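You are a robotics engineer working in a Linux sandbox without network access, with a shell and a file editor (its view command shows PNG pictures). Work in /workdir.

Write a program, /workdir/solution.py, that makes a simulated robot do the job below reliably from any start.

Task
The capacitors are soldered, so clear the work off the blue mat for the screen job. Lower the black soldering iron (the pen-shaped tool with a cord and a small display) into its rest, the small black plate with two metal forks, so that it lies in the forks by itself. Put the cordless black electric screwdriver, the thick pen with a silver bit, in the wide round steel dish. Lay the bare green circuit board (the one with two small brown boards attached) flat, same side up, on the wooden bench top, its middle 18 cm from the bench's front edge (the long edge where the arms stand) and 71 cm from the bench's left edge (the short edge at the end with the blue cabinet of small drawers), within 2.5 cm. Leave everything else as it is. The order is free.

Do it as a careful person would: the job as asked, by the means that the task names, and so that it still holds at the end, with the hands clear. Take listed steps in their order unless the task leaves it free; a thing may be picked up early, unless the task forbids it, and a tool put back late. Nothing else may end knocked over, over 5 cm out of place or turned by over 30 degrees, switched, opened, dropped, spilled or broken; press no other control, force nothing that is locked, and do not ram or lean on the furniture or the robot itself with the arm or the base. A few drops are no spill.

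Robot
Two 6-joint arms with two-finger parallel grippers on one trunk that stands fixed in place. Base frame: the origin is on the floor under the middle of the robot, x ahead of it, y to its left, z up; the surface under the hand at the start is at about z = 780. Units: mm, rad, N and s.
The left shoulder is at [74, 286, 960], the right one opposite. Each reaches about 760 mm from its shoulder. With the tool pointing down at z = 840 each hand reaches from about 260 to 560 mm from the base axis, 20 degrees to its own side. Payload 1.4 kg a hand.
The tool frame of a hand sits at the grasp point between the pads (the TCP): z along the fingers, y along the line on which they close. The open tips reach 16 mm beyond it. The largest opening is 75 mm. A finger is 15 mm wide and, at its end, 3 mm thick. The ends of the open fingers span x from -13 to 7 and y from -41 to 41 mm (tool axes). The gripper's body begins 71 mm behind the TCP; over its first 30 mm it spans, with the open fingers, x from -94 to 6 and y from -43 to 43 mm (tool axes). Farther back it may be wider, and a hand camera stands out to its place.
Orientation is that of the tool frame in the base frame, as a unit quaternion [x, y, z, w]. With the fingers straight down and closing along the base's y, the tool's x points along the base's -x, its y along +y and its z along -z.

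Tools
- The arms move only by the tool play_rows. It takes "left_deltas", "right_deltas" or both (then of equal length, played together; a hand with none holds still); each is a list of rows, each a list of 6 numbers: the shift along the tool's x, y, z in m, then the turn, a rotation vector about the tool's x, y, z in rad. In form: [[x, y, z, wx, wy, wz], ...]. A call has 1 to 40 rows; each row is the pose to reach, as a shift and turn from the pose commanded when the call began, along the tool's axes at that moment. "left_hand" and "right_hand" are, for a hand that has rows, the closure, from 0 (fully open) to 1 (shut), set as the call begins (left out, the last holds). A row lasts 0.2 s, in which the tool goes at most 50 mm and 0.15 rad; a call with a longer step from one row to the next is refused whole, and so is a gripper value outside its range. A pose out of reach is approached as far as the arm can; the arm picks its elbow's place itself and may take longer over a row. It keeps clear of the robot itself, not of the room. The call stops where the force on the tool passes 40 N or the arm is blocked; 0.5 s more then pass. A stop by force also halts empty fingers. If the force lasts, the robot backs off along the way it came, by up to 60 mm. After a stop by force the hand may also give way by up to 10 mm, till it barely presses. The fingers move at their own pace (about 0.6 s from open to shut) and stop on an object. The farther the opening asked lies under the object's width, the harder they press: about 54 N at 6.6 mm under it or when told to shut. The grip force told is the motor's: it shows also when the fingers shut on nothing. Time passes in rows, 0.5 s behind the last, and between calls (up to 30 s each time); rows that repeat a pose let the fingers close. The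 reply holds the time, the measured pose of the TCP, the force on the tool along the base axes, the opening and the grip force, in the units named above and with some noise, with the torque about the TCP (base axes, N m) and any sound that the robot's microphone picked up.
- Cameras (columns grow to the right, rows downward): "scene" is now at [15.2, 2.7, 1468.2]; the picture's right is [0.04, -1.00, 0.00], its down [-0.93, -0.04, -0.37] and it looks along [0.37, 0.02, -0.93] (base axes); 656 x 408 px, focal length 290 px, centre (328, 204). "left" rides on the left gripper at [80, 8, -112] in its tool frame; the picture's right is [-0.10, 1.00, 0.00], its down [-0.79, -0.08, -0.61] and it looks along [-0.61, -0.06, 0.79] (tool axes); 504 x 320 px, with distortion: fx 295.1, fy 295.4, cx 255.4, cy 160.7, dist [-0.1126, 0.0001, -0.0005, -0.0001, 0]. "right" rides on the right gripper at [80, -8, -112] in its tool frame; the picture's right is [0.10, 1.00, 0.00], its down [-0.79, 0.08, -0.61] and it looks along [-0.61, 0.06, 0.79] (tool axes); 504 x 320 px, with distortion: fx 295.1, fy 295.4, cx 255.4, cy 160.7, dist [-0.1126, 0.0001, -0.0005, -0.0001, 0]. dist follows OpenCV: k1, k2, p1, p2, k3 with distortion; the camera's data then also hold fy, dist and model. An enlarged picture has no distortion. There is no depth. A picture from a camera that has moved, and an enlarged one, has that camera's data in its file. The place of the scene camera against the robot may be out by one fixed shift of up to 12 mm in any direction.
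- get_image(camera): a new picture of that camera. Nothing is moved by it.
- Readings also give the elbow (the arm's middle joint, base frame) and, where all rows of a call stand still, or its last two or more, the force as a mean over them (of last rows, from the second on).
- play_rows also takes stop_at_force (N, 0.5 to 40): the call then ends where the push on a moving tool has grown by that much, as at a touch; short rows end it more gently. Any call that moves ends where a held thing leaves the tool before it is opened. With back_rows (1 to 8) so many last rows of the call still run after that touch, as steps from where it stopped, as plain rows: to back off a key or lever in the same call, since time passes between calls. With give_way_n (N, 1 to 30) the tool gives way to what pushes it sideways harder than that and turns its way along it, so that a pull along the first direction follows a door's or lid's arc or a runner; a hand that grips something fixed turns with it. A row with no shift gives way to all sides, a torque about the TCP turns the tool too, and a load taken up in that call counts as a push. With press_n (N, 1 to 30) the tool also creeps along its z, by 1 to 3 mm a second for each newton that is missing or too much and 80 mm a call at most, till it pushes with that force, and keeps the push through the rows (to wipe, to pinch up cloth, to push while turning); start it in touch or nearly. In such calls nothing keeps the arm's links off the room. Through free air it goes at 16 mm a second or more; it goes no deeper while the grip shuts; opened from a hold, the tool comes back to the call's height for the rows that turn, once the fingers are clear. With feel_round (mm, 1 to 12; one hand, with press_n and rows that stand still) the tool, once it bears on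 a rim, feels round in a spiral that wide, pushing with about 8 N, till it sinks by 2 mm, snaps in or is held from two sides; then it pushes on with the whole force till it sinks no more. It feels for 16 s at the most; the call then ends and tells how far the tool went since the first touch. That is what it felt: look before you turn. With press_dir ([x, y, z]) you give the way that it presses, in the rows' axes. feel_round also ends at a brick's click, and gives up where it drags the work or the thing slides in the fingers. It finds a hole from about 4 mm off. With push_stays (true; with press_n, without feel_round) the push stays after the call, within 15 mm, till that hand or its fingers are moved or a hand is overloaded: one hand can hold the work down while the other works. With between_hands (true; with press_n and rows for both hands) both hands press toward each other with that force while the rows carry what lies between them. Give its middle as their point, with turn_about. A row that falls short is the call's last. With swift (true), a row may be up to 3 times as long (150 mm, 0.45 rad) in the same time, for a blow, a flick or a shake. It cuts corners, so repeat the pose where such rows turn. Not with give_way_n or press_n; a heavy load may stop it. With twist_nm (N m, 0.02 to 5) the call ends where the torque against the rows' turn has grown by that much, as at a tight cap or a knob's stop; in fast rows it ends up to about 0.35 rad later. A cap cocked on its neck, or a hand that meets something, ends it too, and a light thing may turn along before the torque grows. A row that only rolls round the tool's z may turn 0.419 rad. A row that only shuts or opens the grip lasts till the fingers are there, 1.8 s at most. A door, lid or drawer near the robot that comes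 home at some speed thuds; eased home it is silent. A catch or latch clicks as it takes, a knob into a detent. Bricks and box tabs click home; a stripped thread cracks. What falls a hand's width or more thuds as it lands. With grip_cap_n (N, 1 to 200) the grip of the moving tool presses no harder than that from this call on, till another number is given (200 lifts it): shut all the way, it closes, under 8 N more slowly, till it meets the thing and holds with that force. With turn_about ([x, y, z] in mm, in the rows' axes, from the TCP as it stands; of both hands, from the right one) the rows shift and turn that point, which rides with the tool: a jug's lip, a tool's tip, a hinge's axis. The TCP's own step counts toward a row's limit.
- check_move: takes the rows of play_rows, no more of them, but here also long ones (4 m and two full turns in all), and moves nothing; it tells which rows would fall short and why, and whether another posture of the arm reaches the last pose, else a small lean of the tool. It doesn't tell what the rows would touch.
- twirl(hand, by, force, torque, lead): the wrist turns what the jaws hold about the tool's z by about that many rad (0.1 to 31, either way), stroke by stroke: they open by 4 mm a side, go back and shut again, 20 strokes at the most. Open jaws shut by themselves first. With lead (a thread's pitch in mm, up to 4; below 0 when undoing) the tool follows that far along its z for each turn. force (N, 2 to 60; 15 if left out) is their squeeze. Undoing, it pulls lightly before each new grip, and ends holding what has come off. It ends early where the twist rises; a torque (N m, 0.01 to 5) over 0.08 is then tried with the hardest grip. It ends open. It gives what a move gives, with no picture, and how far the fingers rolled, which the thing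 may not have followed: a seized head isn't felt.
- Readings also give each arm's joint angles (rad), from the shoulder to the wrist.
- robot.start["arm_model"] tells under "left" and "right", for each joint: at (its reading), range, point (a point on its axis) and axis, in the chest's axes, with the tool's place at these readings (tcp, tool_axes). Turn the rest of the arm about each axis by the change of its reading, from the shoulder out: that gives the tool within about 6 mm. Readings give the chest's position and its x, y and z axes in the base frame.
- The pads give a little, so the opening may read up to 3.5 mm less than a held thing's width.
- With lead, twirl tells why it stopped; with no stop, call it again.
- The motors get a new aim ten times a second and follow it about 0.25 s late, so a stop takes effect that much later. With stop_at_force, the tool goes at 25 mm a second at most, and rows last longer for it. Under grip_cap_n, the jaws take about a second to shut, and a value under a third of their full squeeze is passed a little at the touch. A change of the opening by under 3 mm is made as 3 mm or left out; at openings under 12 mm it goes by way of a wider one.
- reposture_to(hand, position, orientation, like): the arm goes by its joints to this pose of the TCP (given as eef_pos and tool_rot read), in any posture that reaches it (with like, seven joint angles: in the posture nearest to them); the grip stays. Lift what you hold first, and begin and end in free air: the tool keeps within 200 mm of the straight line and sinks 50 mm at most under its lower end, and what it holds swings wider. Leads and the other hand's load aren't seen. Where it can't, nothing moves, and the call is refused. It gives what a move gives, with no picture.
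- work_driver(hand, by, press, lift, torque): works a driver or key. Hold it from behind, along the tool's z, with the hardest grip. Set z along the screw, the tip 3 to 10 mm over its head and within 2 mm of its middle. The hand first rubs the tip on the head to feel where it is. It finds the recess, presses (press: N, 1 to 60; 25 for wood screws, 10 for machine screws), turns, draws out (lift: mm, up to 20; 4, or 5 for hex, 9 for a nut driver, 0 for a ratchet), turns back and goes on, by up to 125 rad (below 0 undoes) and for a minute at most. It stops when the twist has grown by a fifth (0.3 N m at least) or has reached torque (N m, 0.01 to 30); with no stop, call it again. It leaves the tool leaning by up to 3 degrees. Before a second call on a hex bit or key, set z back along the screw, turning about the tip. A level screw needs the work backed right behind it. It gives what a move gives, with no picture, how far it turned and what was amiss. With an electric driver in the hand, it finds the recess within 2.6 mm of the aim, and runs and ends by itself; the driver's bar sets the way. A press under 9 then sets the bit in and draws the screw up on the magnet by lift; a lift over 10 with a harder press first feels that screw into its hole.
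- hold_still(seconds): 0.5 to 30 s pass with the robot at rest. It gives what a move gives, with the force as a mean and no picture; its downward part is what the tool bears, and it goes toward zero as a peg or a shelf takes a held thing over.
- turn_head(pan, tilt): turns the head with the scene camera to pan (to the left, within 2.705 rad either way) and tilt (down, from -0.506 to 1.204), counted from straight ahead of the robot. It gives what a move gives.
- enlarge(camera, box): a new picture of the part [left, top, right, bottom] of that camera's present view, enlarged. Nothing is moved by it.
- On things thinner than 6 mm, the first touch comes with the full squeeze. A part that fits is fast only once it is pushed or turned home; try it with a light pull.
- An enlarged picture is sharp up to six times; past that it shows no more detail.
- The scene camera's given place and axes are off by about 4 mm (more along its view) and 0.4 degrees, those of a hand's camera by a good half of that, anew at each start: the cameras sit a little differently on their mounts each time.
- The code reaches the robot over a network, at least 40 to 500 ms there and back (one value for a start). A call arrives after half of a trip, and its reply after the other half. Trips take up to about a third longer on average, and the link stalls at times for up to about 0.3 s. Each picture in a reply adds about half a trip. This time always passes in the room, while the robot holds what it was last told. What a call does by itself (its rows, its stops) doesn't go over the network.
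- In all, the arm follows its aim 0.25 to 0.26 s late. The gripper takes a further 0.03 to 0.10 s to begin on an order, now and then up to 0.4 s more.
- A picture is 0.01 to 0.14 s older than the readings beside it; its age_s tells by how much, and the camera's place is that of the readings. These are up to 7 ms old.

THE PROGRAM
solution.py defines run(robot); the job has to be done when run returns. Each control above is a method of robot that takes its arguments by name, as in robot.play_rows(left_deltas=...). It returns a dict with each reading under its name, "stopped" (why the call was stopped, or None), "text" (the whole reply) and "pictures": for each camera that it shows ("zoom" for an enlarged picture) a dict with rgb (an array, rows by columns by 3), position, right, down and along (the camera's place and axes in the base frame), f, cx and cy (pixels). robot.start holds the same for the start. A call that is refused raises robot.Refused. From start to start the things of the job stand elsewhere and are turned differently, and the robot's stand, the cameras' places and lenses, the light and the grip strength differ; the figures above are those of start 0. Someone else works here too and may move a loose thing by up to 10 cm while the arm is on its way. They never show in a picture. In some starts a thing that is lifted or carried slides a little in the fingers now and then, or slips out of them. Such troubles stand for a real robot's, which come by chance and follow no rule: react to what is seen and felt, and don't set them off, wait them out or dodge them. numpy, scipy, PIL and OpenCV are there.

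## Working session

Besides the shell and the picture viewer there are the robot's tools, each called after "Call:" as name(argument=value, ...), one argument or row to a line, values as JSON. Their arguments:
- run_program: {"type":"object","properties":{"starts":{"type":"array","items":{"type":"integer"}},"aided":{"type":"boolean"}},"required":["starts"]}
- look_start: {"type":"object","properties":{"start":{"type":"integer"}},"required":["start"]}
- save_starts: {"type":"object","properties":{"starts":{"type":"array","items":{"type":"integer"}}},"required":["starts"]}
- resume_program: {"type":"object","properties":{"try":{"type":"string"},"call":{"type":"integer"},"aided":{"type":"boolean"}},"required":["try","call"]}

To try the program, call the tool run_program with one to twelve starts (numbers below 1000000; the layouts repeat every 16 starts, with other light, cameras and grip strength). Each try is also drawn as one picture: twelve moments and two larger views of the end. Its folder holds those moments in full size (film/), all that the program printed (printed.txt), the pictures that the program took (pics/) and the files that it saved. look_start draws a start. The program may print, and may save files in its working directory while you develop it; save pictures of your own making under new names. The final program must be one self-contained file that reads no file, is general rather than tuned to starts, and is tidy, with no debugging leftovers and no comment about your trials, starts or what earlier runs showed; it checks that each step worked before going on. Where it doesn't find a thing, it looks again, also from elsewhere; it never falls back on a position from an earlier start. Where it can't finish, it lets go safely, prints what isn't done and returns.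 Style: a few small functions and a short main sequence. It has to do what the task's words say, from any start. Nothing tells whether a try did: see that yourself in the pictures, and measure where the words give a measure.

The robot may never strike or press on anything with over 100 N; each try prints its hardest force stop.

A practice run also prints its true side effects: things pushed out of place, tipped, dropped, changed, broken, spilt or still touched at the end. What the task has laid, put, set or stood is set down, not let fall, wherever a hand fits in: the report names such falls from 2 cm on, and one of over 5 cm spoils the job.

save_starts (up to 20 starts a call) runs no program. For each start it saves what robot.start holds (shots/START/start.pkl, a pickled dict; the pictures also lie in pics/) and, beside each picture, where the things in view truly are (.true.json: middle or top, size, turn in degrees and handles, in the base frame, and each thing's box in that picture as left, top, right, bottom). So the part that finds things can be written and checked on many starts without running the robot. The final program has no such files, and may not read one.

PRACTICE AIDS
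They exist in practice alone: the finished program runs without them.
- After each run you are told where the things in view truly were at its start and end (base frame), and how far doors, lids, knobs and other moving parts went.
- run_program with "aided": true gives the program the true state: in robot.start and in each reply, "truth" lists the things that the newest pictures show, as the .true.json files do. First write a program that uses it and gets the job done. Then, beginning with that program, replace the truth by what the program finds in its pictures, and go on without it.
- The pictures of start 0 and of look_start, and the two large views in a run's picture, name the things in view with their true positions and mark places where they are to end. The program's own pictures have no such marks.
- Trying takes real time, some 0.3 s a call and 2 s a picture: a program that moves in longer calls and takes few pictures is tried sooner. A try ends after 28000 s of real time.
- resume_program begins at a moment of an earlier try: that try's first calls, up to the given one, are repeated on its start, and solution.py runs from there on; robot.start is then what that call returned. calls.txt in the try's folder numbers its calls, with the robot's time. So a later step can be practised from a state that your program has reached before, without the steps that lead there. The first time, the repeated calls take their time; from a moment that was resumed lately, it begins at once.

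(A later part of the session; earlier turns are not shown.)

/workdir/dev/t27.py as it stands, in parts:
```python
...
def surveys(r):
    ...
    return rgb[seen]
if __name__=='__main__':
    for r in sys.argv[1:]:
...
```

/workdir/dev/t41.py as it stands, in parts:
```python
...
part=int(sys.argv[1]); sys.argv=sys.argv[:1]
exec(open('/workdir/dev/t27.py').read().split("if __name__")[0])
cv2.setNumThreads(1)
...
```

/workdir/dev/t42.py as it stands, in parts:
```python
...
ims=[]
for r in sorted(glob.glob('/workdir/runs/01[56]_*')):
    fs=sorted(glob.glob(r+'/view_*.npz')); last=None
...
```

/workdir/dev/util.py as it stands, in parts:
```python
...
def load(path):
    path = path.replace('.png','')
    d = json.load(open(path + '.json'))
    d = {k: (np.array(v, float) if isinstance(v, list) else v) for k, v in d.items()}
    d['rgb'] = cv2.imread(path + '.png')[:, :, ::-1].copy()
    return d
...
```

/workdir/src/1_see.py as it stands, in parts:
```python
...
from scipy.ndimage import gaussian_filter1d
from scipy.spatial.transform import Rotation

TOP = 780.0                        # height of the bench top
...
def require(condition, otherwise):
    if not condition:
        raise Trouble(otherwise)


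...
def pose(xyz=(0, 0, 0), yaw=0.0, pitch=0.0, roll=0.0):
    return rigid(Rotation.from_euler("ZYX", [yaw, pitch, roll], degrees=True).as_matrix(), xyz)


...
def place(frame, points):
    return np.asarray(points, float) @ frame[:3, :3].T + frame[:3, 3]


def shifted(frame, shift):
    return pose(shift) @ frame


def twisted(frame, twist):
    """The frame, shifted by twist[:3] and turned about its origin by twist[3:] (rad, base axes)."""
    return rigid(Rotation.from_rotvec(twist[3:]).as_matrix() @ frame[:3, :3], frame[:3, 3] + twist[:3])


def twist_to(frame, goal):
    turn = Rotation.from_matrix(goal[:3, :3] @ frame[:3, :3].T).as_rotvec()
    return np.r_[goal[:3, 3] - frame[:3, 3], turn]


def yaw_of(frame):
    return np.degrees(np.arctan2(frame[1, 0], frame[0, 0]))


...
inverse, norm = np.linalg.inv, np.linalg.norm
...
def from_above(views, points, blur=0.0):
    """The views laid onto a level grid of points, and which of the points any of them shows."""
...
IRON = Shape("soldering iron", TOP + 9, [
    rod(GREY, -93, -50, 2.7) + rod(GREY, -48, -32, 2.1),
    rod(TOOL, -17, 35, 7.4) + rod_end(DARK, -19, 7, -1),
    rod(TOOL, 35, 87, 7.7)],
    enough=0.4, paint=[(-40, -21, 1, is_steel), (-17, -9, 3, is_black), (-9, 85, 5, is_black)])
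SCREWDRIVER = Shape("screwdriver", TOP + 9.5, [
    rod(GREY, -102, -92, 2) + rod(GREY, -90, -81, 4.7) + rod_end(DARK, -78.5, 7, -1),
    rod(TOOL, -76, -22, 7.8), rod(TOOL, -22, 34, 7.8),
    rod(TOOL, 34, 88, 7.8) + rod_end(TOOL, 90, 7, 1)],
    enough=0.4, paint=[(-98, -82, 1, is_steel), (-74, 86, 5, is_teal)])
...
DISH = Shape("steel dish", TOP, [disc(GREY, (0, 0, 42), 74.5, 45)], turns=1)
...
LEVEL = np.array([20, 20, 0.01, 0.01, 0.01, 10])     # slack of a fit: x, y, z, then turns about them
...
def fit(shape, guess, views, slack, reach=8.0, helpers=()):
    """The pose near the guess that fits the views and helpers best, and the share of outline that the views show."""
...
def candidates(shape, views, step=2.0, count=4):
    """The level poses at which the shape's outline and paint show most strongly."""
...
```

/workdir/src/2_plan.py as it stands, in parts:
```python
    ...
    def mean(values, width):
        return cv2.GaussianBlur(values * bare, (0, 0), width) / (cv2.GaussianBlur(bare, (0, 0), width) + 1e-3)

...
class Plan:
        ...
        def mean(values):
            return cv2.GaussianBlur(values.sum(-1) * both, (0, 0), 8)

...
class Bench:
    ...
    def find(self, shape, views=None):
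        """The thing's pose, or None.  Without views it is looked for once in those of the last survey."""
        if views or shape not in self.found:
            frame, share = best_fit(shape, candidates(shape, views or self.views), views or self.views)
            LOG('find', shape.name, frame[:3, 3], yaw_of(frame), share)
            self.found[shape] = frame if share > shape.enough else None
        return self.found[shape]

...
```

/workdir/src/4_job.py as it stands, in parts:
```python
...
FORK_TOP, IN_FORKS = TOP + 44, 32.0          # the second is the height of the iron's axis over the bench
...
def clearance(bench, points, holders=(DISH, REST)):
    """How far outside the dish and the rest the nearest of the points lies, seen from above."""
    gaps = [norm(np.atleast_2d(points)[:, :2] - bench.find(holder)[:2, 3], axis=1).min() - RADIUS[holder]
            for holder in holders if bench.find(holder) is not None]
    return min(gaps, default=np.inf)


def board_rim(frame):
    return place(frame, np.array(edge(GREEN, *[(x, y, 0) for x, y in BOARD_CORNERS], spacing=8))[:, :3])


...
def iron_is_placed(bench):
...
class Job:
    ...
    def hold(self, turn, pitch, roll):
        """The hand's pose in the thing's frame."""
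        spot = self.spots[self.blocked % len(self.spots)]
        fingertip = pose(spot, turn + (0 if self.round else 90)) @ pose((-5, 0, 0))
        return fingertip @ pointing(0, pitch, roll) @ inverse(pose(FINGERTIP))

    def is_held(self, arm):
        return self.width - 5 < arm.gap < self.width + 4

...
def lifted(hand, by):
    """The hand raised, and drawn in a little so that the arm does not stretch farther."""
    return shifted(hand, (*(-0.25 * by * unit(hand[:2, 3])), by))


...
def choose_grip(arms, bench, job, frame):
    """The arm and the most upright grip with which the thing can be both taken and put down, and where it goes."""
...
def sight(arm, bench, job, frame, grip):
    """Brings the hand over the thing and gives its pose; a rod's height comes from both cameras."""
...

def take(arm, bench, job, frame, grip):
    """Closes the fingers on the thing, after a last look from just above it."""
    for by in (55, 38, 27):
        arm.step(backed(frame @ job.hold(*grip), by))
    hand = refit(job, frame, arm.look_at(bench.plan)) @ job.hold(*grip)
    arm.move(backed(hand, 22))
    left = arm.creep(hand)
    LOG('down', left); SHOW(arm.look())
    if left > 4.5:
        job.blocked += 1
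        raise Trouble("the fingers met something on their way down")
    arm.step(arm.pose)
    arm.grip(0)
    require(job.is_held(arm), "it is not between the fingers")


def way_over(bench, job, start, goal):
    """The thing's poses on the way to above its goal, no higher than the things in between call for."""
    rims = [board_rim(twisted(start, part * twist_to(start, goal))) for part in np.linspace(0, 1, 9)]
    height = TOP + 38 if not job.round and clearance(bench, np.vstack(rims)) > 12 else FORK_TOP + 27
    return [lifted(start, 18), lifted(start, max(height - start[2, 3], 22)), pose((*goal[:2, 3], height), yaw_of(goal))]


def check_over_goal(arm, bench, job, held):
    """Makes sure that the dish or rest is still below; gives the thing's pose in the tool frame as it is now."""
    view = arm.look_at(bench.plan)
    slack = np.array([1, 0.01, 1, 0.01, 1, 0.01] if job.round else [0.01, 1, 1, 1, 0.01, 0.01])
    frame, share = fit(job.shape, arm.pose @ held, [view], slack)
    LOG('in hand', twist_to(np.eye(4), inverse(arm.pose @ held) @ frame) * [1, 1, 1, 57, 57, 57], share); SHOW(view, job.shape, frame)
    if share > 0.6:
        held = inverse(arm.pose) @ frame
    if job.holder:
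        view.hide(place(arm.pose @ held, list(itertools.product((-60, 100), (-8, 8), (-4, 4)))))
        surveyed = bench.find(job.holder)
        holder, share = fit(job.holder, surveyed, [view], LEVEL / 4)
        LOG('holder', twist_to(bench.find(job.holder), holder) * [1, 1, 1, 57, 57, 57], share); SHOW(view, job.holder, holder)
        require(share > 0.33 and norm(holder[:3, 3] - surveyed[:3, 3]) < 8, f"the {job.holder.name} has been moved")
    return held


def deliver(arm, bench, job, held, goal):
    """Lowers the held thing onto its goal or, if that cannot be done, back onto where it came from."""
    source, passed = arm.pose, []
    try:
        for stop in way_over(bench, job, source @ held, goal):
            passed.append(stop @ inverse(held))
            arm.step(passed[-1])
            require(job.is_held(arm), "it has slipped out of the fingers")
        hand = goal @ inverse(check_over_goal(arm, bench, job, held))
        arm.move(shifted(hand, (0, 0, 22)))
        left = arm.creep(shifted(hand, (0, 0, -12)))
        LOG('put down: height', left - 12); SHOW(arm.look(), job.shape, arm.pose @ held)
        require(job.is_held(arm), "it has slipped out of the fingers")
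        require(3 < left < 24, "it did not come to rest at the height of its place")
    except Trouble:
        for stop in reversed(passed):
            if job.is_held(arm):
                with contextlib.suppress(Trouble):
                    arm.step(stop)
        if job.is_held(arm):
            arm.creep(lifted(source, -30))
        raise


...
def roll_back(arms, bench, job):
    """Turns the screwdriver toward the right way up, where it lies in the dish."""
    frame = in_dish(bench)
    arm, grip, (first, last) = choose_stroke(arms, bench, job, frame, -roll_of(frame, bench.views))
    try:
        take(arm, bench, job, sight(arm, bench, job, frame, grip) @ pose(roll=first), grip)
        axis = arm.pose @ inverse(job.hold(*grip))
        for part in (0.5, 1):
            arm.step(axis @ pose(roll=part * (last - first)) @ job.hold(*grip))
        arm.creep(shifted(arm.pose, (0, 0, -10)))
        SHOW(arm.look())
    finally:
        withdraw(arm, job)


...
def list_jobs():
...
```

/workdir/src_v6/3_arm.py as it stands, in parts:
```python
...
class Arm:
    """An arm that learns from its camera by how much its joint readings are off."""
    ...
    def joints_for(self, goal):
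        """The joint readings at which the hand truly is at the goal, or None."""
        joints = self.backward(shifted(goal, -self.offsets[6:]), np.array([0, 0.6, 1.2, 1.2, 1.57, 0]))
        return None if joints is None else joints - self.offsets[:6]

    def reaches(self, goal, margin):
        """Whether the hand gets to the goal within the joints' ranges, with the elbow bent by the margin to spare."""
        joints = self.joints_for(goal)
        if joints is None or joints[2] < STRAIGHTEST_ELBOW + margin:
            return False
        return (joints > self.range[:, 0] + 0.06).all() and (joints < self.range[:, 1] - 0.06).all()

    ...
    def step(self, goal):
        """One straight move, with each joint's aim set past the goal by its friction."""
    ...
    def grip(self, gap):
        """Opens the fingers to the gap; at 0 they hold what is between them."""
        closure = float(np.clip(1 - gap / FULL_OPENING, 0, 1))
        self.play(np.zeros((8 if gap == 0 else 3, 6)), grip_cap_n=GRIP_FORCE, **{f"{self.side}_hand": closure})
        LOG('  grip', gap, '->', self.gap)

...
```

Call:
run_program(
  starts=[1011,1013,1016],
  aided=true,
)

```text
start 1011: the program ran to its end; ended at 358 s after 201 calls; force stops 0; side effects: none; picture: runs/024_start1011/film.png
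truly, at the start (base frame, mm): soldering iron middle [519.0, -50.0, 797.0], turned -89.0 degrees; soldering iron cradle top [410.0, -170.0, 806.0], turned -90.0 degrees; electric screwdriver middle [552.0, -74.0, 790.0], turned -135.0 degrees; steel parts dish middle [323.0, -4.0, 801.0], turned -89.0 degrees; green circuit board middle [560.0, 87.0, 789.0], turned -55.0 degrees; workbench front strip top [305.0, 50.0, 780.0], turned -90.0 degrees; soldering iron rest middle [410.0, -170.0, 802.0], turned -90.0 degrees; brown power board middle [491.0, 115.0, 792.0], turned to -0.0 degrees (shut -12.0, open 35.0); four-wire ribbon middle [508.0, 121.0, 788.0], turned to 0.0 degrees (shut -35.0, open 5.0); brown headphone board middle [520.0, 152.0, 786.0], turned to 0.0 degrees (shut -30.0, open 30.0); wire nippers middle [582.0, -105.0, 786.0], turned -90.0 degrees; nippers handle middle [598.0, -141.0, 788.0], turned to -0.0 degrees (shut 0.0, open 21.0); narrow sorting mat middle [610.0, -226.0, 782.0], turned -90.0 degrees; volume wheel middle [591.0, 108.0, 790.0], turned to -0.0 degrees (shut 0.0, open 240.0); tester spring contact middle [476.0, 365.0, 790.0], slid to -0.0 (shut 0.0, open 2.0); parts tester middle [514.0, 340.0, 793.0], turned -90.0 degrees
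truly, at the end (base frame, mm): soldering iron middle [412.0, -145.0, 812.0], turned -90.0 degrees; soldering iron cradle top [410.0, -170.0, 806.0], turned -90.0 degrees; electric screwdriver middle [345.0, 19.0, 821.0], turned -135.0 degrees; steel parts dish middle [323.0, -4.0, 801.0], turned -89.0 degrees; green circuit board middle [360.0, 192.0, 787.0], turned -55.0 degrees; workbench front strip top [305.0, 50.0, 780.0], turned -90.0 degrees; old 10 F capacitor c9 middle [268.0, 244.0, 789.0], turned -49.0 degrees; old 100 F capacitor c10 middle [303.0, 251.0, 785.0], turned -85.0 degrees; old 100 F capacitor c11 middle [306.0, 244.0, 785.0], turned -85.0 degrees; old 100 F capacitor c8 middle [285.0, 226.0, 792.0], turned -49.0 degrees; brown headphone board middle [327.0, 257.0, 784.0], turned to 12.8 degrees (shut -30.0, open 30.0); brown power board middle [292.0, 220.0, 790.0], turned to 0.4 degrees (shut -12.0, open 35.0); old 33 F capacitor c7 middle [295.0, 215.0, 790.0], turned -49.0 degrees; four-wire ribbon middle [313.0, 227.0, 786.0], turned to -9.9 degrees (shut -35.0, open 5.0); solder wire dispenser middle [476.0, 494.0, 788.0], turned -87.0 degrees; case screw middle [486.0, -360.0, 782.0], turned 180.0 degrees
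truly, parts that move: brown power board turns from -12 (shut) to 35 (open) degrees: -0 at the start, -0 to 0.4 on the way, 0.4 at the end; four-wire ribbon turns from -35 (shut) to 5 (open) degrees: 0 at the start, -9.9 to 0.1 on the way, -9.9 at the end; brown headphone board turns from -30 (shut) to 30 (open) degrees: 0 at the start, 0 to 12.8 on the way, 12.8 at the end; nippers handle turns from 0 (shut) to 21 (open) degrees: -0 at the start, -0 to -0 on the way, -0 at the end; volume wheel turns from 0 (shut) to 240 (open) degrees: -0 at the start, -0 to -0 on the way, 0 at the end; tester spring contact slides from 0 (shut) to 2 (open) mm: -0 at the start, -0 to -0 on the way, -0 at the end; handheld battery drawer slides from 0 (shut) to 58 (open) mm: 0.1 at the start, 0.1 to 0.1 on the way, 0.1 at the end; desoldering gun switch turns from -12 (shut) to 12 (open) degrees: -12 at the start, -12 to -12 on the way, -12 at the end
Could not put the screwdriver in the dish yet: the move was stopped (stopped in row 5 (right hand): the held thing left the tool; the commanded pose is now the measured one).

start 1013: the program ran to its end; ended at 663 s after 421 calls; force stops 0; side effects: none; picture: runs/024_start1013/film.png
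truly, at the start (base frame, mm): soldering iron middle [519.0, 1.0, 797.0], turned -89.0 degrees; soldering iron cradle top [410.0, -120.0, 806.0], turned -90.0 degrees; electric screwdriver middle [552.0, -24.0, 790.0], turned -135.0 degrees; steel parts dish middle [314.0, 65.0, 801.0], turned 174.0 degrees; green circuit board middle [560.0, 137.0, 789.0], turned -55.0 degrees; workbench front strip top [305.0, 100.0, 780.0], turned -90.0 degrees; soldering iron rest middle [410.0, -120.0, 802.0], turned -90.0 degrees; brown power board middle [491.0, 165.0, 792.0], turned to -0.0 degrees (shut -12.0, open 35.0); four-wire ribbon middle [508.0, 171.0, 788.0], turned to 0.0 degrees (shut -35.0, open 5.0); brown headphone board middle [520.0, 202.0, 786.0], turned to 0.0 degrees (shut -30.0, open 30.0); wire nippers middle [582.0, -55.0, 786.0], turned -90.0 degrees; volume wheel middle [591.0, 158.0, 790.0], turned to -0.0 degrees (shut 0.0, open 240.0); tester key middle [495.0, 366.0, 807.0], slid to -0.0 (shut 0.0, open 2.0); nippers handle middle [598.0, -91.0, 788.0], turned to -0.0 degrees (shut 0.0, open 21.0); narrow sorting mat middle [610.0, -176.0, 782.0], turned -90.0 degrees; large silicone mat middle [622.0, 105.0, 783.0], turned -90.0 degrees
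truly, at the end (base frame, mm): soldering iron middle [413.0, -89.0, 812.0], turned -92.0 degrees; soldering iron cradle top [411.0, -119.0, 806.0], turned -91.0 degrees; electric screwdriver middle [350.0, 68.0, 822.0], turned -139.0 degrees; steel parts dish middle [310.0, 63.0, 801.0], turned 170.0 degrees; green circuit board middle [362.0, 239.0, 787.0], turned -56.0 degrees; workbench front strip top [305.0, 100.0, 780.0], turned -90.0 degrees; old 10 F capacitor c9 middle [271.0, 293.0, 789.0], turned -50.0 degrees; old 100 F capacitor c10 middle [303.0, 300.0, 785.0], turned -77.0 degrees; old 100 F capacitor c11 middle [305.0, 292.0, 785.0], turned -77.0 degrees; old 100 F capacitor c8 middle [287.0, 274.0, 792.0], turned -50.0 degrees; brown headphone board middle [327.0, 305.0, 784.0], turned to 8.1 degrees (shut -30.0, open 30.0); brown power board middle [294.0, 268.0, 790.0], turned to 0.0 degrees (shut -12.0, open 35.0); old 33 F capacitor c7 middle [297.0, 263.0, 790.0], turned -50.0 degrees; four-wire ribbon middle [314.0, 275.0, 786.0], turned to -6.4 degrees (shut -35.0, open 5.0); solder wire dispenser middle [476.0, 544.0, 788.0], turned -87.0 degrees; old 10 F capacitor c4 middle [332.0, 219.0, 786.0], turned -55.0 degrees
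truly, parts that move: brown power board turns from -12 (shut) to 35 (open) degrees: -0 at the start, -0 to -0 on the way, 0 at the end; four-wire ribbon turns from -35 (shut) to 5 (open) degrees: 0 at the start, -6.4 to 0 on the way, -6.4 at the end; brown headphone board turns from -30 (shut) to 30 (open) degrees: 0 at the start, 0 to 8.1 on the way, 8.1 at the end; volume wheel turns from 0 (shut) to 240 (open) degrees: -0 at the start, -0 to -0 on the way, 0 at the end; tester key slides from 0 (shut) to 2 (open) mm: -0 at the start, -0 to -0 on the way, -0 at the end; nippers handle turns from 0 (shut) to 21 (open) degrees: -0 at the start, -0 to -0 on the way, -0 at the end; handheld battery drawer slides from 0 (shut) to 58 (open) mm: 0.1 at the start, 0 to 0.1 on the way, 0 at the end; tester spring contact slides from 0 (shut) to 2 (open) mm: -0 at the start, -0 to -0 on the way, -0 at the end
Could not put the screwdriver in the dish yet: the move was stopped (stopped in row 8 (right hand): the held thing left the tool; the commanded pose is now the measured one).
Could not lower the soldering iron into its rest yet: it is not where it was seen.

start 1016: the program ran to its end; ended at 518 s after 328 calls; force stops 0; side effects: none; picture: runs/024_start1016/film.png
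truly, at the start (base frame, mm): soldering iron middle [519.0, 0.0, 797.0], turned -89.0 degrees; soldering iron cradle top [410.0, -120.0, 806.0], turned -90.0 degrees; electric screwdriver middle [552.0, -24.0, 790.0], turned -135.0 degrees; steel parts dish middle [251.0, -79.0, 801.0], turned -160.0 degrees; green circuit board middle [560.0, 137.0, 789.0], turned -55.0 degrees; workbench front strip top [305.0, 100.0, 780.0], turned -90.0 degrees; soldering iron rest middle [410.0, -120.0, 802.0], turned -90.0 degrees; brown power board middle [491.0, 165.0, 792.0], turned to -0.0 degrees (shut -12.0, open 35.0); four-wire ribbon middle [508.0, 171.0, 788.0], turned to 0.0 degrees (shut -35.0, open 5.0); brown headphone board middle [520.0, 202.0, 786.0], turned to 0.0 degrees (shut -30.0, open 30.0); wire nippers middle [582.0, -55.0, 786.0], turned -90.0 degrees; nippers handle middle [598.0, -91.0, 788.0], turned to -0.0 degrees (shut 0.0, open 21.0); narrow sorting mat middle [610.0, -176.0, 782.0], turned -90.0 degrees; handheld battery drawer middle [540.0, -382.0, 788.0], slid to 0.1 (shut 0.0, open 58.0); volume wheel middle [591.0, 158.0, 790.0], turned to -0.0 degrees (shut 0.0, open 240.0); tester key middle [495.0, 366.0, 807.0], slid to -0.0 (shut 0.0, open 2.0)
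truly, at the end (base frame, mm): soldering iron middle [408.0, -95.0, 812.0], turned -91.0 degrees; soldering iron cradle top [409.0, -120.0, 806.0], turned -90.0 degrees; electric screwdriver middle [261.0, -46.0, 822.0], turned -105.0 degrees; steel parts dish middle [251.0, -79.0, 801.0], turned -160.0 degrees; green circuit board middle [359.0, 245.0, 787.0], turned -51.0 degrees; workbench front strip top [305.0, 100.0, 780.0], turned -90.0 degrees; old 10 F capacitor c9 middle [272.0, 298.0, 789.0], turned -54.0 degrees; old 100 F capacitor c10 middle [293.0, 302.0, 785.0], turned -75.0 degrees; old 100 F capacitor c11 middle [295.0, 294.0, 785.0], turned -75.0 degrees; old 100 F capacitor c8 middle [286.0, 278.0, 792.0], turned -54.0 degrees; brown headphone board middle [317.0, 307.0, 784.0], turned to 0.2 degrees (shut -30.0, open 30.0); brown power board middle [292.0, 271.0, 790.0], turned to -9.6 degrees (shut -12.0, open 35.0); old 33 F capacitor c7 middle [295.0, 265.0, 790.0], turned -54.0 degrees; four-wire ribbon middle [307.0, 276.0, 786.0], turned to -3.1 degrees (shut -35.0, open 5.0); old 100 F capacitor c5 middle [370.0, 257.0, 786.0], turned -48.0 degrees; solder wire dispenser middle [476.0, 544.0, 788.0], turned -87.0 degrees
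truly, parts that move: brown power board turns from -12 (shut) to 35 (open) degrees: -0 at the start, -9.7 to -0 on the way, -9.6 at the end; four-wire ribbon turns from -35 (shut) to 5 (open) degrees: 0 at the start, -3.1 to 4.5 on the way, -3.1 at the end; brown headphone board turns from -30 (shut) to 30 (open) degrees: 0 at the start, -4.6 to 0.2 on the way, 0.2 at the end; nippers handle turns from 0 (shut) to 21 (open) degrees: -0 at the start, -0 to -0 on the way, -0 at the end; handheld battery drawer slides from 0 (shut) to 58 (open) mm: 0.1 at the start, 0.1 to 0.1 on the way, 0.1 at the end; volume wheel turns from 0 (shut) to 240 (open) degrees: -0 at the start, -0 to -0 on the way, 0 at the end; tester key slides from 0 (shut) to 2 (open) mm: -0 at the start, -0 to -0 on the way, -0 at the end; tester spring contact slides from 0 (shut) to 2 (open) mm: -0 at the start, -0 to -0 on the way, -0 at the end
Could not lay the circuit board on the bench yet: the move was stopped (stopped in row 7 (left hand): the held thing left the tool; the commanded pose is now the measured one).
Could not lay the circuit board on the bench yet: the move was stopped (stopped in row 5 (left hand): the held thing left the tool; the commanded pose is now the measured one).
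Could not lay the circuit board on the bench yet: the move was stopped (stopped in row 8 (left hand): the held thing left the tool; the commanded pose is now the measured one).
Could not lower the soldering iron into its rest yet: it did not come to rest at the height of its place.
```

```bash
cd /workdir && grep -v "match\|  check\|locate" runs/024_start1013/log.txt | awk '/JOB put the screw/{p=1} p' | cut -c1-210 | sed 's/\.0//g' | grep -v "step .* gap [0-9.]* $" | head -70
```

```text
111 JOB put the screwdriver in the dish
111 find screwdriver [552.6 -26.8 789.5] -134.59 0.98
113 choose right 0.36 180 22 0 [336.   82.7 821.2] -134.59
116   grip 26 -> 250
117 refit [553.4 -26.9 788.8] -134.50 -0.11 0.62
119 choose right 0.36 180 22 0 [336.   82.7 821.2] -134.50
123 refit [553.2 -26.7 788.8] -134.72 -0.11 0.55
131 down 0.98
134   grip 0 -> 150
137 !! TEXT right joints allow a turn about the tool's z of: [294, -294] | stopped in row 8 (right hand): the held thing left the tool; the commanded pose is now the measured one
137     step [321.   67.4 861.6] miss [ 74.8 -38.1   1.4   0.3  -0.3  -0.1] gap 00 stopped in row 8 (right hand): the held thing left the tool; the commanded pose is now the measured one
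139   grip 26 -> 260
143   TRUTH {'soldering iron': ([415, -93, 813], -70, 31), 'electric screwdriver': ([420, 53, 790], -145, 119), 'steel parts dish': ([314, 65, 801], 175, 0)}
145 TROUBLE the move was stopped (stopped in row 8 (right hand): the held thing left the tool; the commanded pose is now the measured one)
151 find circuit board [360.7 235.7 787. ] -55.57 10
151 find iron's rest [ 411.7 -122.6  780. ] 90.24 0.70
151 iron placed? [ 56.1 -13.3 -32.  -14.9  -1.3 -32. ] 0.54
151 JOB lower the soldering iron into its rest
151 find soldering iron [ 431.1 -104.   789. ] -78.16 0.64
151 find steel dish [314.7  61.  780. ] 05 0.96
153 choose right 0.36 180 10 0 [411.6 -96.6 812. ] -89.76
156   grip 28 -> 29.10
157 refit [415.8 -99.8 815.5] -69.79 -15.74 0.73
159 choose right 0.36 180 10 0 [411.6 -96.6 812. ] -89.76
163 refit [ 415.6 -100.   815.5] -69.78 -15.74 0.38
165   grip 28 -> 29.10
171 TROUBLE it is not where it was seen
177 find circuit board [360.7 235.7 787. ] -55.53 10
177 find iron's rest [ 411.7 -122.6  780. ] 90.23 0.68
177 iron placed? [ 56.  -13.5 -32.  -14.9  -1.4 -32. ] 0.51
177 JOB lower the soldering iron into its rest
177 find soldering iron [ 431.1 -104.   789. ] -78.18 0.63
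177 find steel dish [314.8  61.1 780. ] -0.12 0.96
179 choose right 0.36 180 10 0 [411.6 -96.6 812. ] -89.77
182   grip 28 -> 29.10
183 refit [ 415.8 -100.   815.5] -69.64 -15.83 0.67
185 choose right 0.36 180 10 0 [411.6 -96.6 812. ] -89.77
189 refit [ 415.6 -100.2  815.5] -69.89 -15.83 0.41
195 down 1.18
198   grip 0 -> 16.50
202   TRUTH {'soldering iron': ([413, -86, 847], -90, 24), 'soldering iron rest': ([411, -119, 802], -91, 0)}
202 in hand [ 0.4  0.  -1.1 -0.   0.1  0. ] 0.70
202 holder [-0.3  0.4  0.   0.   0.  -1.1] 0.83
209 put down: height 3.33
210   TRUTH {'soldering iron': ([413, -89, 814], -90, 21)}
212   grip 28 -> 28.20
216   TRUTH {'soldering iron': ([413, -89, 812], -92, 0)}
224 find circuit board [360.7 235.7 787. ] -55.58 0.97
224 find iron's rest [ 412.4 -122.3  780. ] 89.10 0.83
224 iron placed? [ 66.2  -2.5 -32.   -5.8  -2.8 -32. ] 0.75
224 JOB put the screwdriver in the dish
224 find steel dish [314.8  61.1 780. ] -0.39 0.96
224 find screwdriver [430.9  55.5 789.5] -145.27 0.55
226 choose right 0.36 180 10 0 [339.7  78.4 821.2] -145.27
229   grip 26 -> 25.20
230 refit [430.8  55.5 789.2] -145.17 -0.30 0.63
232 choose right 0.36 180 10 0 [339.7  78.4 821.2] -145.17
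236 refit [431.1  55.1 789.2] -144.78 -0.30 0.71
242 down -0.27
245   grip 0 -> 15.10
249   TRUTH {'electric screwdriver': ([330, 74, 847], -145, 118), 'steel parts dish': ([309, 64, 801], 168, 0)}
249 in hand [-0.   0.  -0.6  0.   0.3  0. ] 0.87
249 holder [-4.8 -1.7 -0.  -0.   0.   0.2] 10
257 put down: height 2.66
258   TRUTH {'electric screwdriver': ([331, 78, 820], -145, 118)}
260   grip 26 -> 26.20
264   TRUTH {'electric screwdriver': ([331, 79, 821], -145, 118)}
272 find circuit board [360.7 235.7 787. ] -55.58 0.97
272 find iron's rest [ 412.4 -122.2  780. ] 895 0.79
272 iron placed? [ 66.1  -2.7 -32.   -5.9  -2.8 -32. ] 0.75
```

```bash
cd /workdir && grep -v "match\|  check" runs/024_start1016/log.txt | awk '/JOB lower/{p=1} /JOB put the screw/{p=0} p' | cut -c1-190 | sed 's/\.0 / /g' | head -70
```

```text
173 JOB lower the soldering iron into its rest
173 find soldering iron [521.5   7.3 789. ] -83.85 0.78
173 find steel dish [247.2 -72.6 780. ] 3.95 1.00
175 choose right 0.36 180 16 -8 [406.6 -88.  812. ] -90.07
176     step [ 350. -320. 1000.] miss [ 0.5 -0.8 -3.9  0.4  0.6 -0.3] gap 74.90 
177     step [514.4 -49.3 874.2] miss [ 1.7 -2.  -3.4 -0.   0.1 -0.6] gap 74.90 
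178   grip 28 -> 28.20
179   locate right [ 3.4 -6.8  1.7 -0.6 -0.1 -0.4]
179 refit [514.4   6.2 798.9] -89.10 7.47 0.87
181 choose right 0.36 180 37 0 [406.6 -88.  812. ] -90.07
182     step [515.9 -50.  854. ] miss [ 0.5 -1.9 -3.2 -0.2  0.3 -0.1] gap 28.20 
183     step [515.6 -37.9 841.3] miss [ 1.8 -1.9 -0.8  0.2 -0.1 -0.4] gap 28.20 
184     step [515.4 -30.1 833.1] miss [ 1.7 -1.8 -2.1  0.3  0.  -0.3] gap 28.20 
185   locate right [-0.3 -3.6 -1.2  1.   0.  -1. ]
185 refit [514.3   6.2 798.9] -89.60 7.48 0.72
186     step [514.8 -27.3 829. ] miss [ 1.9 -2.8 -1.8  0.1 -0.2 -0.5] gap 28.20 
187     step [516.2 -26.9 823.2] miss [-2.3 -4.1 -2.  -0.3  0.7 -0.1] gap 28.20 
188     step [515.8 -24.3 819.9] miss [ 1.6  0.4 -0.1  0.2 -0.  -0.1] gap 28.20 
189     step [515.3 -21.1 815.9] miss [-1.1 -2.5 -4.6 -0.2  0.5 -0.4] gap 28.20 
190     step [514.6 -16.7 810.3] miss [ 1.1 -3.2 -2.7 -0.1  0.1 -0.3] gap 28.20 
190 down 0.47
192     step [515.1 -20.8 807.7] miss [-0.  -2.5 -6.1 -0.1  0.2 -0.2] gap 28.20 
193   grip 0 -> 14.10
194     step [509.1 -23.4 821. ] miss [-2.9 -1.8 -7.1 -0.2  0.6 -0.2] gap 14.10 
195     step [498.8 -23.4 862. ] miss [ -1.7  -2.6 -10.2  -0.4   0.9  -0.1] gap 14.10 
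196     step [ 406.6 -111.8  858.9] miss [-1.2 -2.8 -3.5 -0.4  0.5 -0.1] gap 14.10 
197   TRUTH {'soldering iron': ([411.0, -92.0, 855.0], -89.0, 3)}
197   locate right [ 6.1  5.5 -0.1 -1.   1.6  1.4]
197 in hand [ 0.1 -0.   0.4  0.  -1.3 -0. ] 0.16
197 holder [-0.6  2.1  0.  -0.   0.  -0.7] 0.70
198     step [ 406.6 -111.8  841.9] miss [-0.7 -2.7 -2.8 -0.6  0.5 -0.1] gap 14.10 
199     step [ 406.  -114.1  834.2] miss [-2.  -1.5 -4.8 -0.4  0.7 -0.1] gap 14.10 
200     step [ 406.2 -113.2  824.6] miss [-1.5 -1.7 -4.6 -0.3  0.6 -0.2] gap 14.10 
201     step [ 406.4 -112.4  815.2] miss [-0.5 -0.6 -3.5 -0.2  0.1 -0.1] gap 14.10 
202     step [ 406.6 -111.8  807.9] miss [-0.1 -1.   2.1 -0.1  0.  -0.3] gap 14.10 
203     step [ 406.6 -111.8  807.9] miss [-0.2 -0.6  1.   0.   0.  -0. ] gap 14.10 
203 put down: height -10.91
204   TRUTH {'soldering iron': ([409.0, -97.0, 812.0], -90.0, 0)}
205     step [ 406.6 -111.8  858.9] miss [-2.8 -1.3 -5.4 -0.3  0.7 -0.1] gap 14.10 
206     step [498.8 -23.4 862. ] miss [ 0.9 -3.9 -5.5 -0.3  0.5 -0.4] gap 14.10 
207     step [509.1 -23.4 821. ] miss [-2.3 -3.6 -5.9 -0.4  0.8 -0.4] gap 14.10 
208     step [508.4 -26.6 810.4] miss [-2.5 -1.7 -3.6 -0.4  0.7 -0.1] gap 14.10 
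209     step [510.8 -26.1 803.3] miss [-2.4 -1.2 -4.5 -0.2  0.4 -0.2] gap 14.10 
210     step [513.5 -25.5 795.4] miss [-2.6 -0.4  2.7  0.1  0.7 -0.1] gap 14.10 
211     step [514.  -25.4 793.9] miss [-3.  -0.2  3.7  0.   0.6  0. ] gap 14.10 
212     step [514.2 -25.3 793.4] miss [-3.2 -0.3  3.3  0.   0.6  0. ] gap 14.10 
213     step [511.  -25.7 796.6] miss [ 0.1  0.1  1.4  0.3  0.1 -0.2] gap 14.10 
214   grip 28 -> 28.20
215     step [506.  -28.7 805.4] miss [-0.5  1.5 -4.5  0.3  0.2  0.1] gap 28.20 
216     step [506.8 -37.6 821. ] miss [-2.3 -4.4 -3.1 -0.2  0.9 -0.3] gap 28.20 
217     step [494.4 -36.6 871. ] miss [ 2.3 -1.3 -1.6  0.2 -0.  -0.4] gap 28.20 
218   TRUTH {'soldering iron': ([515.0, -3.0, 796.0], -93.0, 10), 'electric screwdriver': ([553.0, -25.0, 790.0], -135.0, 0), 'wire nippers': ([583.0, -55.0, 786.0], -90.0, 2), 'soldering ir
219     step [ 350. -320. 1000.] miss [-2.6 -0.3 -3.1 -0.1  0.6 -0.1] gap 28.20 
220     step [ 150. -500. 1000.] miss [-3.3 -0.3  1.5 -0.5  0.1 -0.5] gap 28.20 
220 TROUBLE it did not come to rest at the height of its place
226 find circuit board [354.6 251.1 787. ] -50.77 0.96
226 JOB lower the soldering iron into its rest
226 find iron's rest [ 406.  -113.9  780. ] 90.01 0.97
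226 find soldering iron [516.7   3.9 789. ] -88.29 0.77
226 find steel dish [247.2 -72.7 780. ] -5.68 0.97
228 choose right 0.36 180 28 0 [406.  -87.9 812. ] -89.99
229     step [ 350. -320. 1000.] miss [-0.7  0.1 -4.3  0.2  0.5 -0.2] gap 28.20 
230     step [518.9 -70.5 865.5] miss [ 3.  -3.6 -4.1 -0.2  0.1 -0.5] gap 28.20 
231   grip 28 -> 28.20
232   locate right [ 4.7 -4.8  2.9  0.1 -1.1 -0.1]
232 refit [510.2   2.9 797.9] -92.85 6.45 0.68
234 choose right 0.36 180 28 0 [406.  -87.9 812. ] -89.99
235     step [507.9 -44.3 857.1] miss [-0.2 -2.2 -4.   0.   0.5 -0.3] gap 28.20 
236     step [508.4 -34.1 842.8] miss [ 0.4 -1.9 -4.4  0.2  0.3 -0.4] gap 28.20 
237     step [508.7 -27.5 833.6] miss [ 3.9 -0.5 -0.7  0.1 -0.4 -0.2] gap 28.20 
```

```bash
cd /workdir && python3 - <<'EOF'
p='/workdir/src/4_job.py'; s=open(p).read()
s=s.replace('''    """Closes the fingers on the thing, after a last look from just above it."""''',
'''    """Closes the fingers on the thing after a last look from just above it; gives its pose in the tool frame."""''')
s=s.replace('''    require(job.is_held(arm), "it is not between the fingers")
''','''    require(job.is_held(arm), "it is not between the fingers")
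    return shifted(inverse(job.hold(*grip[:2], 0)), place(inverse(arm.pose), hand[:3, 3]) * [1, 0, 1])
''')
s=s.replace('''        take(arm, bench, job, frame, grip)
        held = inverse(job.hold(*grip[:2], 0))
''','''        held = take(arm, bench, job, frame, grip)
''')
s=s.replace('''        take(arm, bench, job, sight(arm, bench, job, frame, grip) @ pose(roll=first), grip)
        axis = arm.pose @ inverse(job.hold(*grip))
        for part in (0.5, 1):
            arm.step(axis @ pose(roll=part * (last - first)) @ job.hold(*grip))
''','''        held = take(arm, bench, job, sight(arm, bench, job, frame, grip) @ pose(roll=first), grip)
        axis = arm.pose @ held
        for part in (0.5, 1):
            arm.step(axis @ pose(roll=part * (last - first)) @ inverse(held))
''')
a=s.index('def way_over('); b=s.index('def check_over_goal(')
s=s[:a]+'''def way_round_iron(arm, bench, held, start, end):
    """A stop that keeps the screwdriver from passing over the hot iron, if one is needed and within reach."""
    def is_clear(*stops):
        swept = [place(frame, axis) for leg in itertools.pairwise(stops) for frame in between(*leg)]
        return cdist(np.vstack(swept)[:, :2], place(bench.find(IRON), axis)[:, :2]).min() > 25

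    axis = np.linspace((-108, 0, 0), (92, 0, 0), 21)
    if bench.find(IRON) is None or is_clear(start, end):
        return []
    changes = sorted(itertools.product(range(-60, 61, 15), range(-150, 151, 15), (0, -20, 20)), key=norm)
    stops = (shifted(between(start, end, 3)[1], (x, y, 0)) @ pose(yaw=turn) for x, y, turn in changes)
    return next(([stop] for stop in stops if is_clear(start, stop, end) and arm.reaches(stop @ inverse(held), 0.1)), [])


def way_over(arm, bench, job, held, goal):
    """The thing's poses on the way to above its goal, no higher than the things in between call for."""
    start = arm.pose @ held
    rims = [board_rim(frame) for frame in between(start, goal)]
    height = TOP + 38 if not job.round and clearance(bench, np.vstack(rims)) > 12 else FORK_TOP + 27
    risen, over = lifted(start, max(height - start[2, 3], 22)), pose((*goal[:2, 3], height), yaw_of(goal))
    detour = way_round_iron(arm, bench, held, risen, over) if job.shape is SCREWDRIVER else []
    LOG('way', risen[:3, 3], [(stop[:3, 3], yaw_of(stop)) for stop in detour], over[:3, 3])
    return [lifted(start, 18), risen, *detour, over]


'''+s[b:]
s=s.replace("for stop in way_over(bench, job, source @ held, goal):","for stop in way_over(arm, bench, job, held, goal):")
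open(p,'w').write(s)
p='/workdir/src/1_see.py'; s=open(p).read()
s=s.replace('''def yaw_of(frame):''','''def between(start, end, count=12):
    """Evenly spaced poses from the start to the end."""
    return [twisted(start, part * twist_to(start, end)) for part in np.linspace(0, 1, count)]


def yaw_of(frame):''')
s=s.replace("from scipy.spatial.transform import Rotation","from scipy.spatial.distance import cdist\nfrom scipy.spatial.transform import Rotation")
s=s.replace("enough=0.4, paint=[(-40,","enough=0.33, paint=[(-40,")
open(p,'w').write(s)
EOF
python3 --version; cat > dev/t43.py <<'EOF'
exec(open('/workdir/dev/t27.py').read().split("if __name__")[0])
def LOG(*a):
    if a[0] in('way','choose'): print('   ',*a)
class R:
    start=pickle.load(open(sorted(glob.glob('/workdir/shots/*/start.pkl'))[0],'rb'))
    def check_move(s,**k): return {'text':''}
for r in sys.argv[1:]:
    S=list(surveys('/workdir/runs/'+r)); B=next(B for B in S[2:] if iron_is_placed(B))
    arms=[Arm(R(),'right'),Arm(R(),'left')]; job=list_jobs()[2]; print(B.name,B.find(DISH)[:2,3],B.find(IRON)[:2,3])
    for job.blocked in (0,1,2):
        f=B.find(SCREWDRIVER)
        try: arm,grip,goal=choose_grip(arms,B,job,f)
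        except Trouble as e: print('   ',e); continue
        arm.joints=arm.joints_for(f@job.hold(*grip)); t=time.time(); way_over(arm,B,job,inverse(job.hold(*grip[:2],0)),goal)
    print('    %.1f s'%(time.time()-t))
EOF
python3 dev/t43.py 017_start1008 017_start1009 017_start1013 017_start1014 024_start1016 017_start1010 | sed 's/np.float64//g; s/array//g' | cut -c1-150
```

```text
Python 3.13.15
017_start1008:125 [336.92 -45.22] [580.19 347.57]
    choose right 0.36 180 13 0 [358.42 -23.75 821.18] -135.04610400730067
    way [ 529.7  -117.78  851.  ] [] [358.42 -23.75 851.  ]
    choose right 0.36 180 10 0 [358.42 -23.75 821.18] -135.04610400730067
    way [ 529.7  -117.77  851.  ] [] [358.42 -23.75 851.  ]
    choose right 0.36 180 22 0 [358.42 -23.75 821.18] -135.04610400730067
    way [ 529.69 -117.78  851.  ] [] [358.42 -23.75 851.  ]
    0.0 s
017_start1009:122 [261.01  24.27] [ 421.   -142.81]
    choose right 0.36 180 16 0 [282.44  45.81 821.18] -134.85359484751442
    way [532.93 -65.04 851.  ] [] [282.44  45.81 851.  ]
    choose right 0.36 180 10 0 [282.44  45.81 821.18] -134.85359484751442
    way [532.94 -65.03 851.  ] [] [282.44  45.81 851.  ]
    choose right 0.36 180 28 0 [282.44  45.81 821.18] -134.85359484751442
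    way [532.92 -65.04 851.  ] [] [282.44  45.81 851.  ]
    1.3 s
017_start1013:163 [314.99  60.81] [ 427.49 -104.88]
    choose right 0.36 180 22 0 [336.31  82.45 821.18] -134.57294459456418
    way [537.54 -26.19 851.  ] [] [336.31  82.45 851.  ]
    choose right 0.36 180 16 0 [336.31  82.45 821.18] -134.57294459456418
    way [537.55 -26.18 851.  ] [] [336.31  82.45 851.  ]
    choose right 0.36 180 31 -8 [336.31  82.45 821.18] -134.57294459456418
    way [536.89 -25.56 851.  ] [] [336.31  82.45 851.  ]
    1.3 s
017_start1014:126 [311.9 -62.9] [ 484.66 -206.07]
    choose right 0.36 180 25 0 [333.32 -41.36 821.18] -134.83329674197049
    way [ 593.26 -125.47  851.  ] [] [333.32 -41.36 851.  ]
    choose right 0.36 180 19 0 [333.32 -41.36 821.18] -134.83329674197049
    way [ 593.27 -125.47  851.  ] [] [333.32 -41.36 851.  ]
    choose right 0.36 180 28 -16 [333.32 -41.36 821.18] -134.83329674197049
    way [ 591.92 -124.22  851.  ] [] [333.32 -41.36 851.  ]
    1.2 s
024_start1016:310 [247.21 -72.66] [421.23 -92.86]
    choose right 0.36 180 22 0 [268.45 -50.93 821.18] -134.3613090534686
    way [534.37 -17.73 851.  ] [] [268.45 -50.93 851.  ]
    choose right 0.36 180 16 0 [268.45 -50.93 821.18] -134.3613090534686
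    way [534.39 -17.72 851.  ] [] [268.45 -50.93 851.  ]
    choose right 0.36 180 31 -8 [268.45 -50.93 821.18] -134.3613090534686
    way [533.73 -17.11 851.  ] [] [268.45 -50.93 851.  ]
    1.2 s
017_start1010:121 [262.35 -66.05] [ 429.33 -153.41]
    choose right 0.36 180 19 0 [283.51 -44.25 821.18] -134.14256589553383
    way [540.54 -73.84 851.  ] [] [283.51 -44.25 851.  ]
    choose right 0.36 180 10 0 [283.51 -44.25 821.18] -134.14256589553383
    way [540.54 -73.84 851.  ] [] [283.51 -44.25 851.  ]
    choose right 0.36 180 28 0 [283.51 -44.25 821.18] -134.14256589553383
    way [540.52 -73.85 851.  ] [] [283.51 -44.25 851.  ]
    1.2 s
```

```bash
cd /workdir && cat > dev/t44.py <<'EOF'
exec(open('/workdir/dev/t27.py').read().split("if __name__")[0])
for name in sys.argv[1:]:
    r,n=name.split(':')
    B=next(B for B in surveys('/workdir/runs/'+r) if B.name==name)
    print(name)
    for c in candidates(IRON,B.views,count=6):
        f,s=fit(IRON,c,B.views,LEVEL)
        fr=[]
        for st,t in IRON.paint:
            rgb,seen=from_above(B.views,place(f,st),0.7); fr.append(t(rgb[seen]).mean())
        print('  (%d,%d,%d) -> (%d,%d,%d) s%.2f'%(*c[:2,3],yaw_of(c),*f[:2,3],yaw_of(f),s),np.array(fr))
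EOF
python3 dev/t44.py 017_start1008:125 016_start44:128 016_start41:127
```

```text
017_start1008:125
  (420,-232,87) -> (420,-230,87) s0.40 [0.79 1.   0.73]
  (422,-208,-87) -> (419,-207,-89) s0.37 [0.86 1.   0.91]
  (666,258,177) -> (666,258,177) s0.41 [1. 1. 1.]
  (578,348,89) -> (580,347,88) s0.53 [0.86 1.   1.  ]
  (420,-186,-87) -> (420,-186,-88) s0.64 [0.23 0.77 0.82]
  (420,-150,-87) -> (420,-150,-89) s0.30 [0.  0.5 0.7]
016_start44:128
  (434,-158,-87) -> (431,-158,-89) s0.46 [1.   1.   0.91]
  (684,300,177) -> (684,300,177) s0.44 [1. 1. 1.]
  (436,-184,87) -> (433,-181,88) s0.48 [0.84 1.   0.66]
  (434,-140,-87) -> (432,-143,-88) s0.48 [0.54 0.09 0.87]
  (780,390,92) -> (777,389,93) s0.38 [1.   1.   0.99]
  (780,368,-93) -> (776,367,-93) s0.38 [0.   1.   0.88]
016_start41:127
  (438,-148,-87) -> (436,-148,-89) s0.47 [0.98 1.   0.9 ]
  (438,-174,87) -> (437,-171,86) s0.46 [0.91 1.   0.58]
  (688,306,177) -> (687,306,177) s0.41 [1. 1. 1.]
  (782,396,92) -> (780,395,93) s0.39 [1. 1. 1.]
  (596,400,89) -> (594,401,90) s0.35 [0.6  0.91 1.  ]
  (780,336,87) -> (778,335,90) s0.24 [0.79 1.   1.  ]
```

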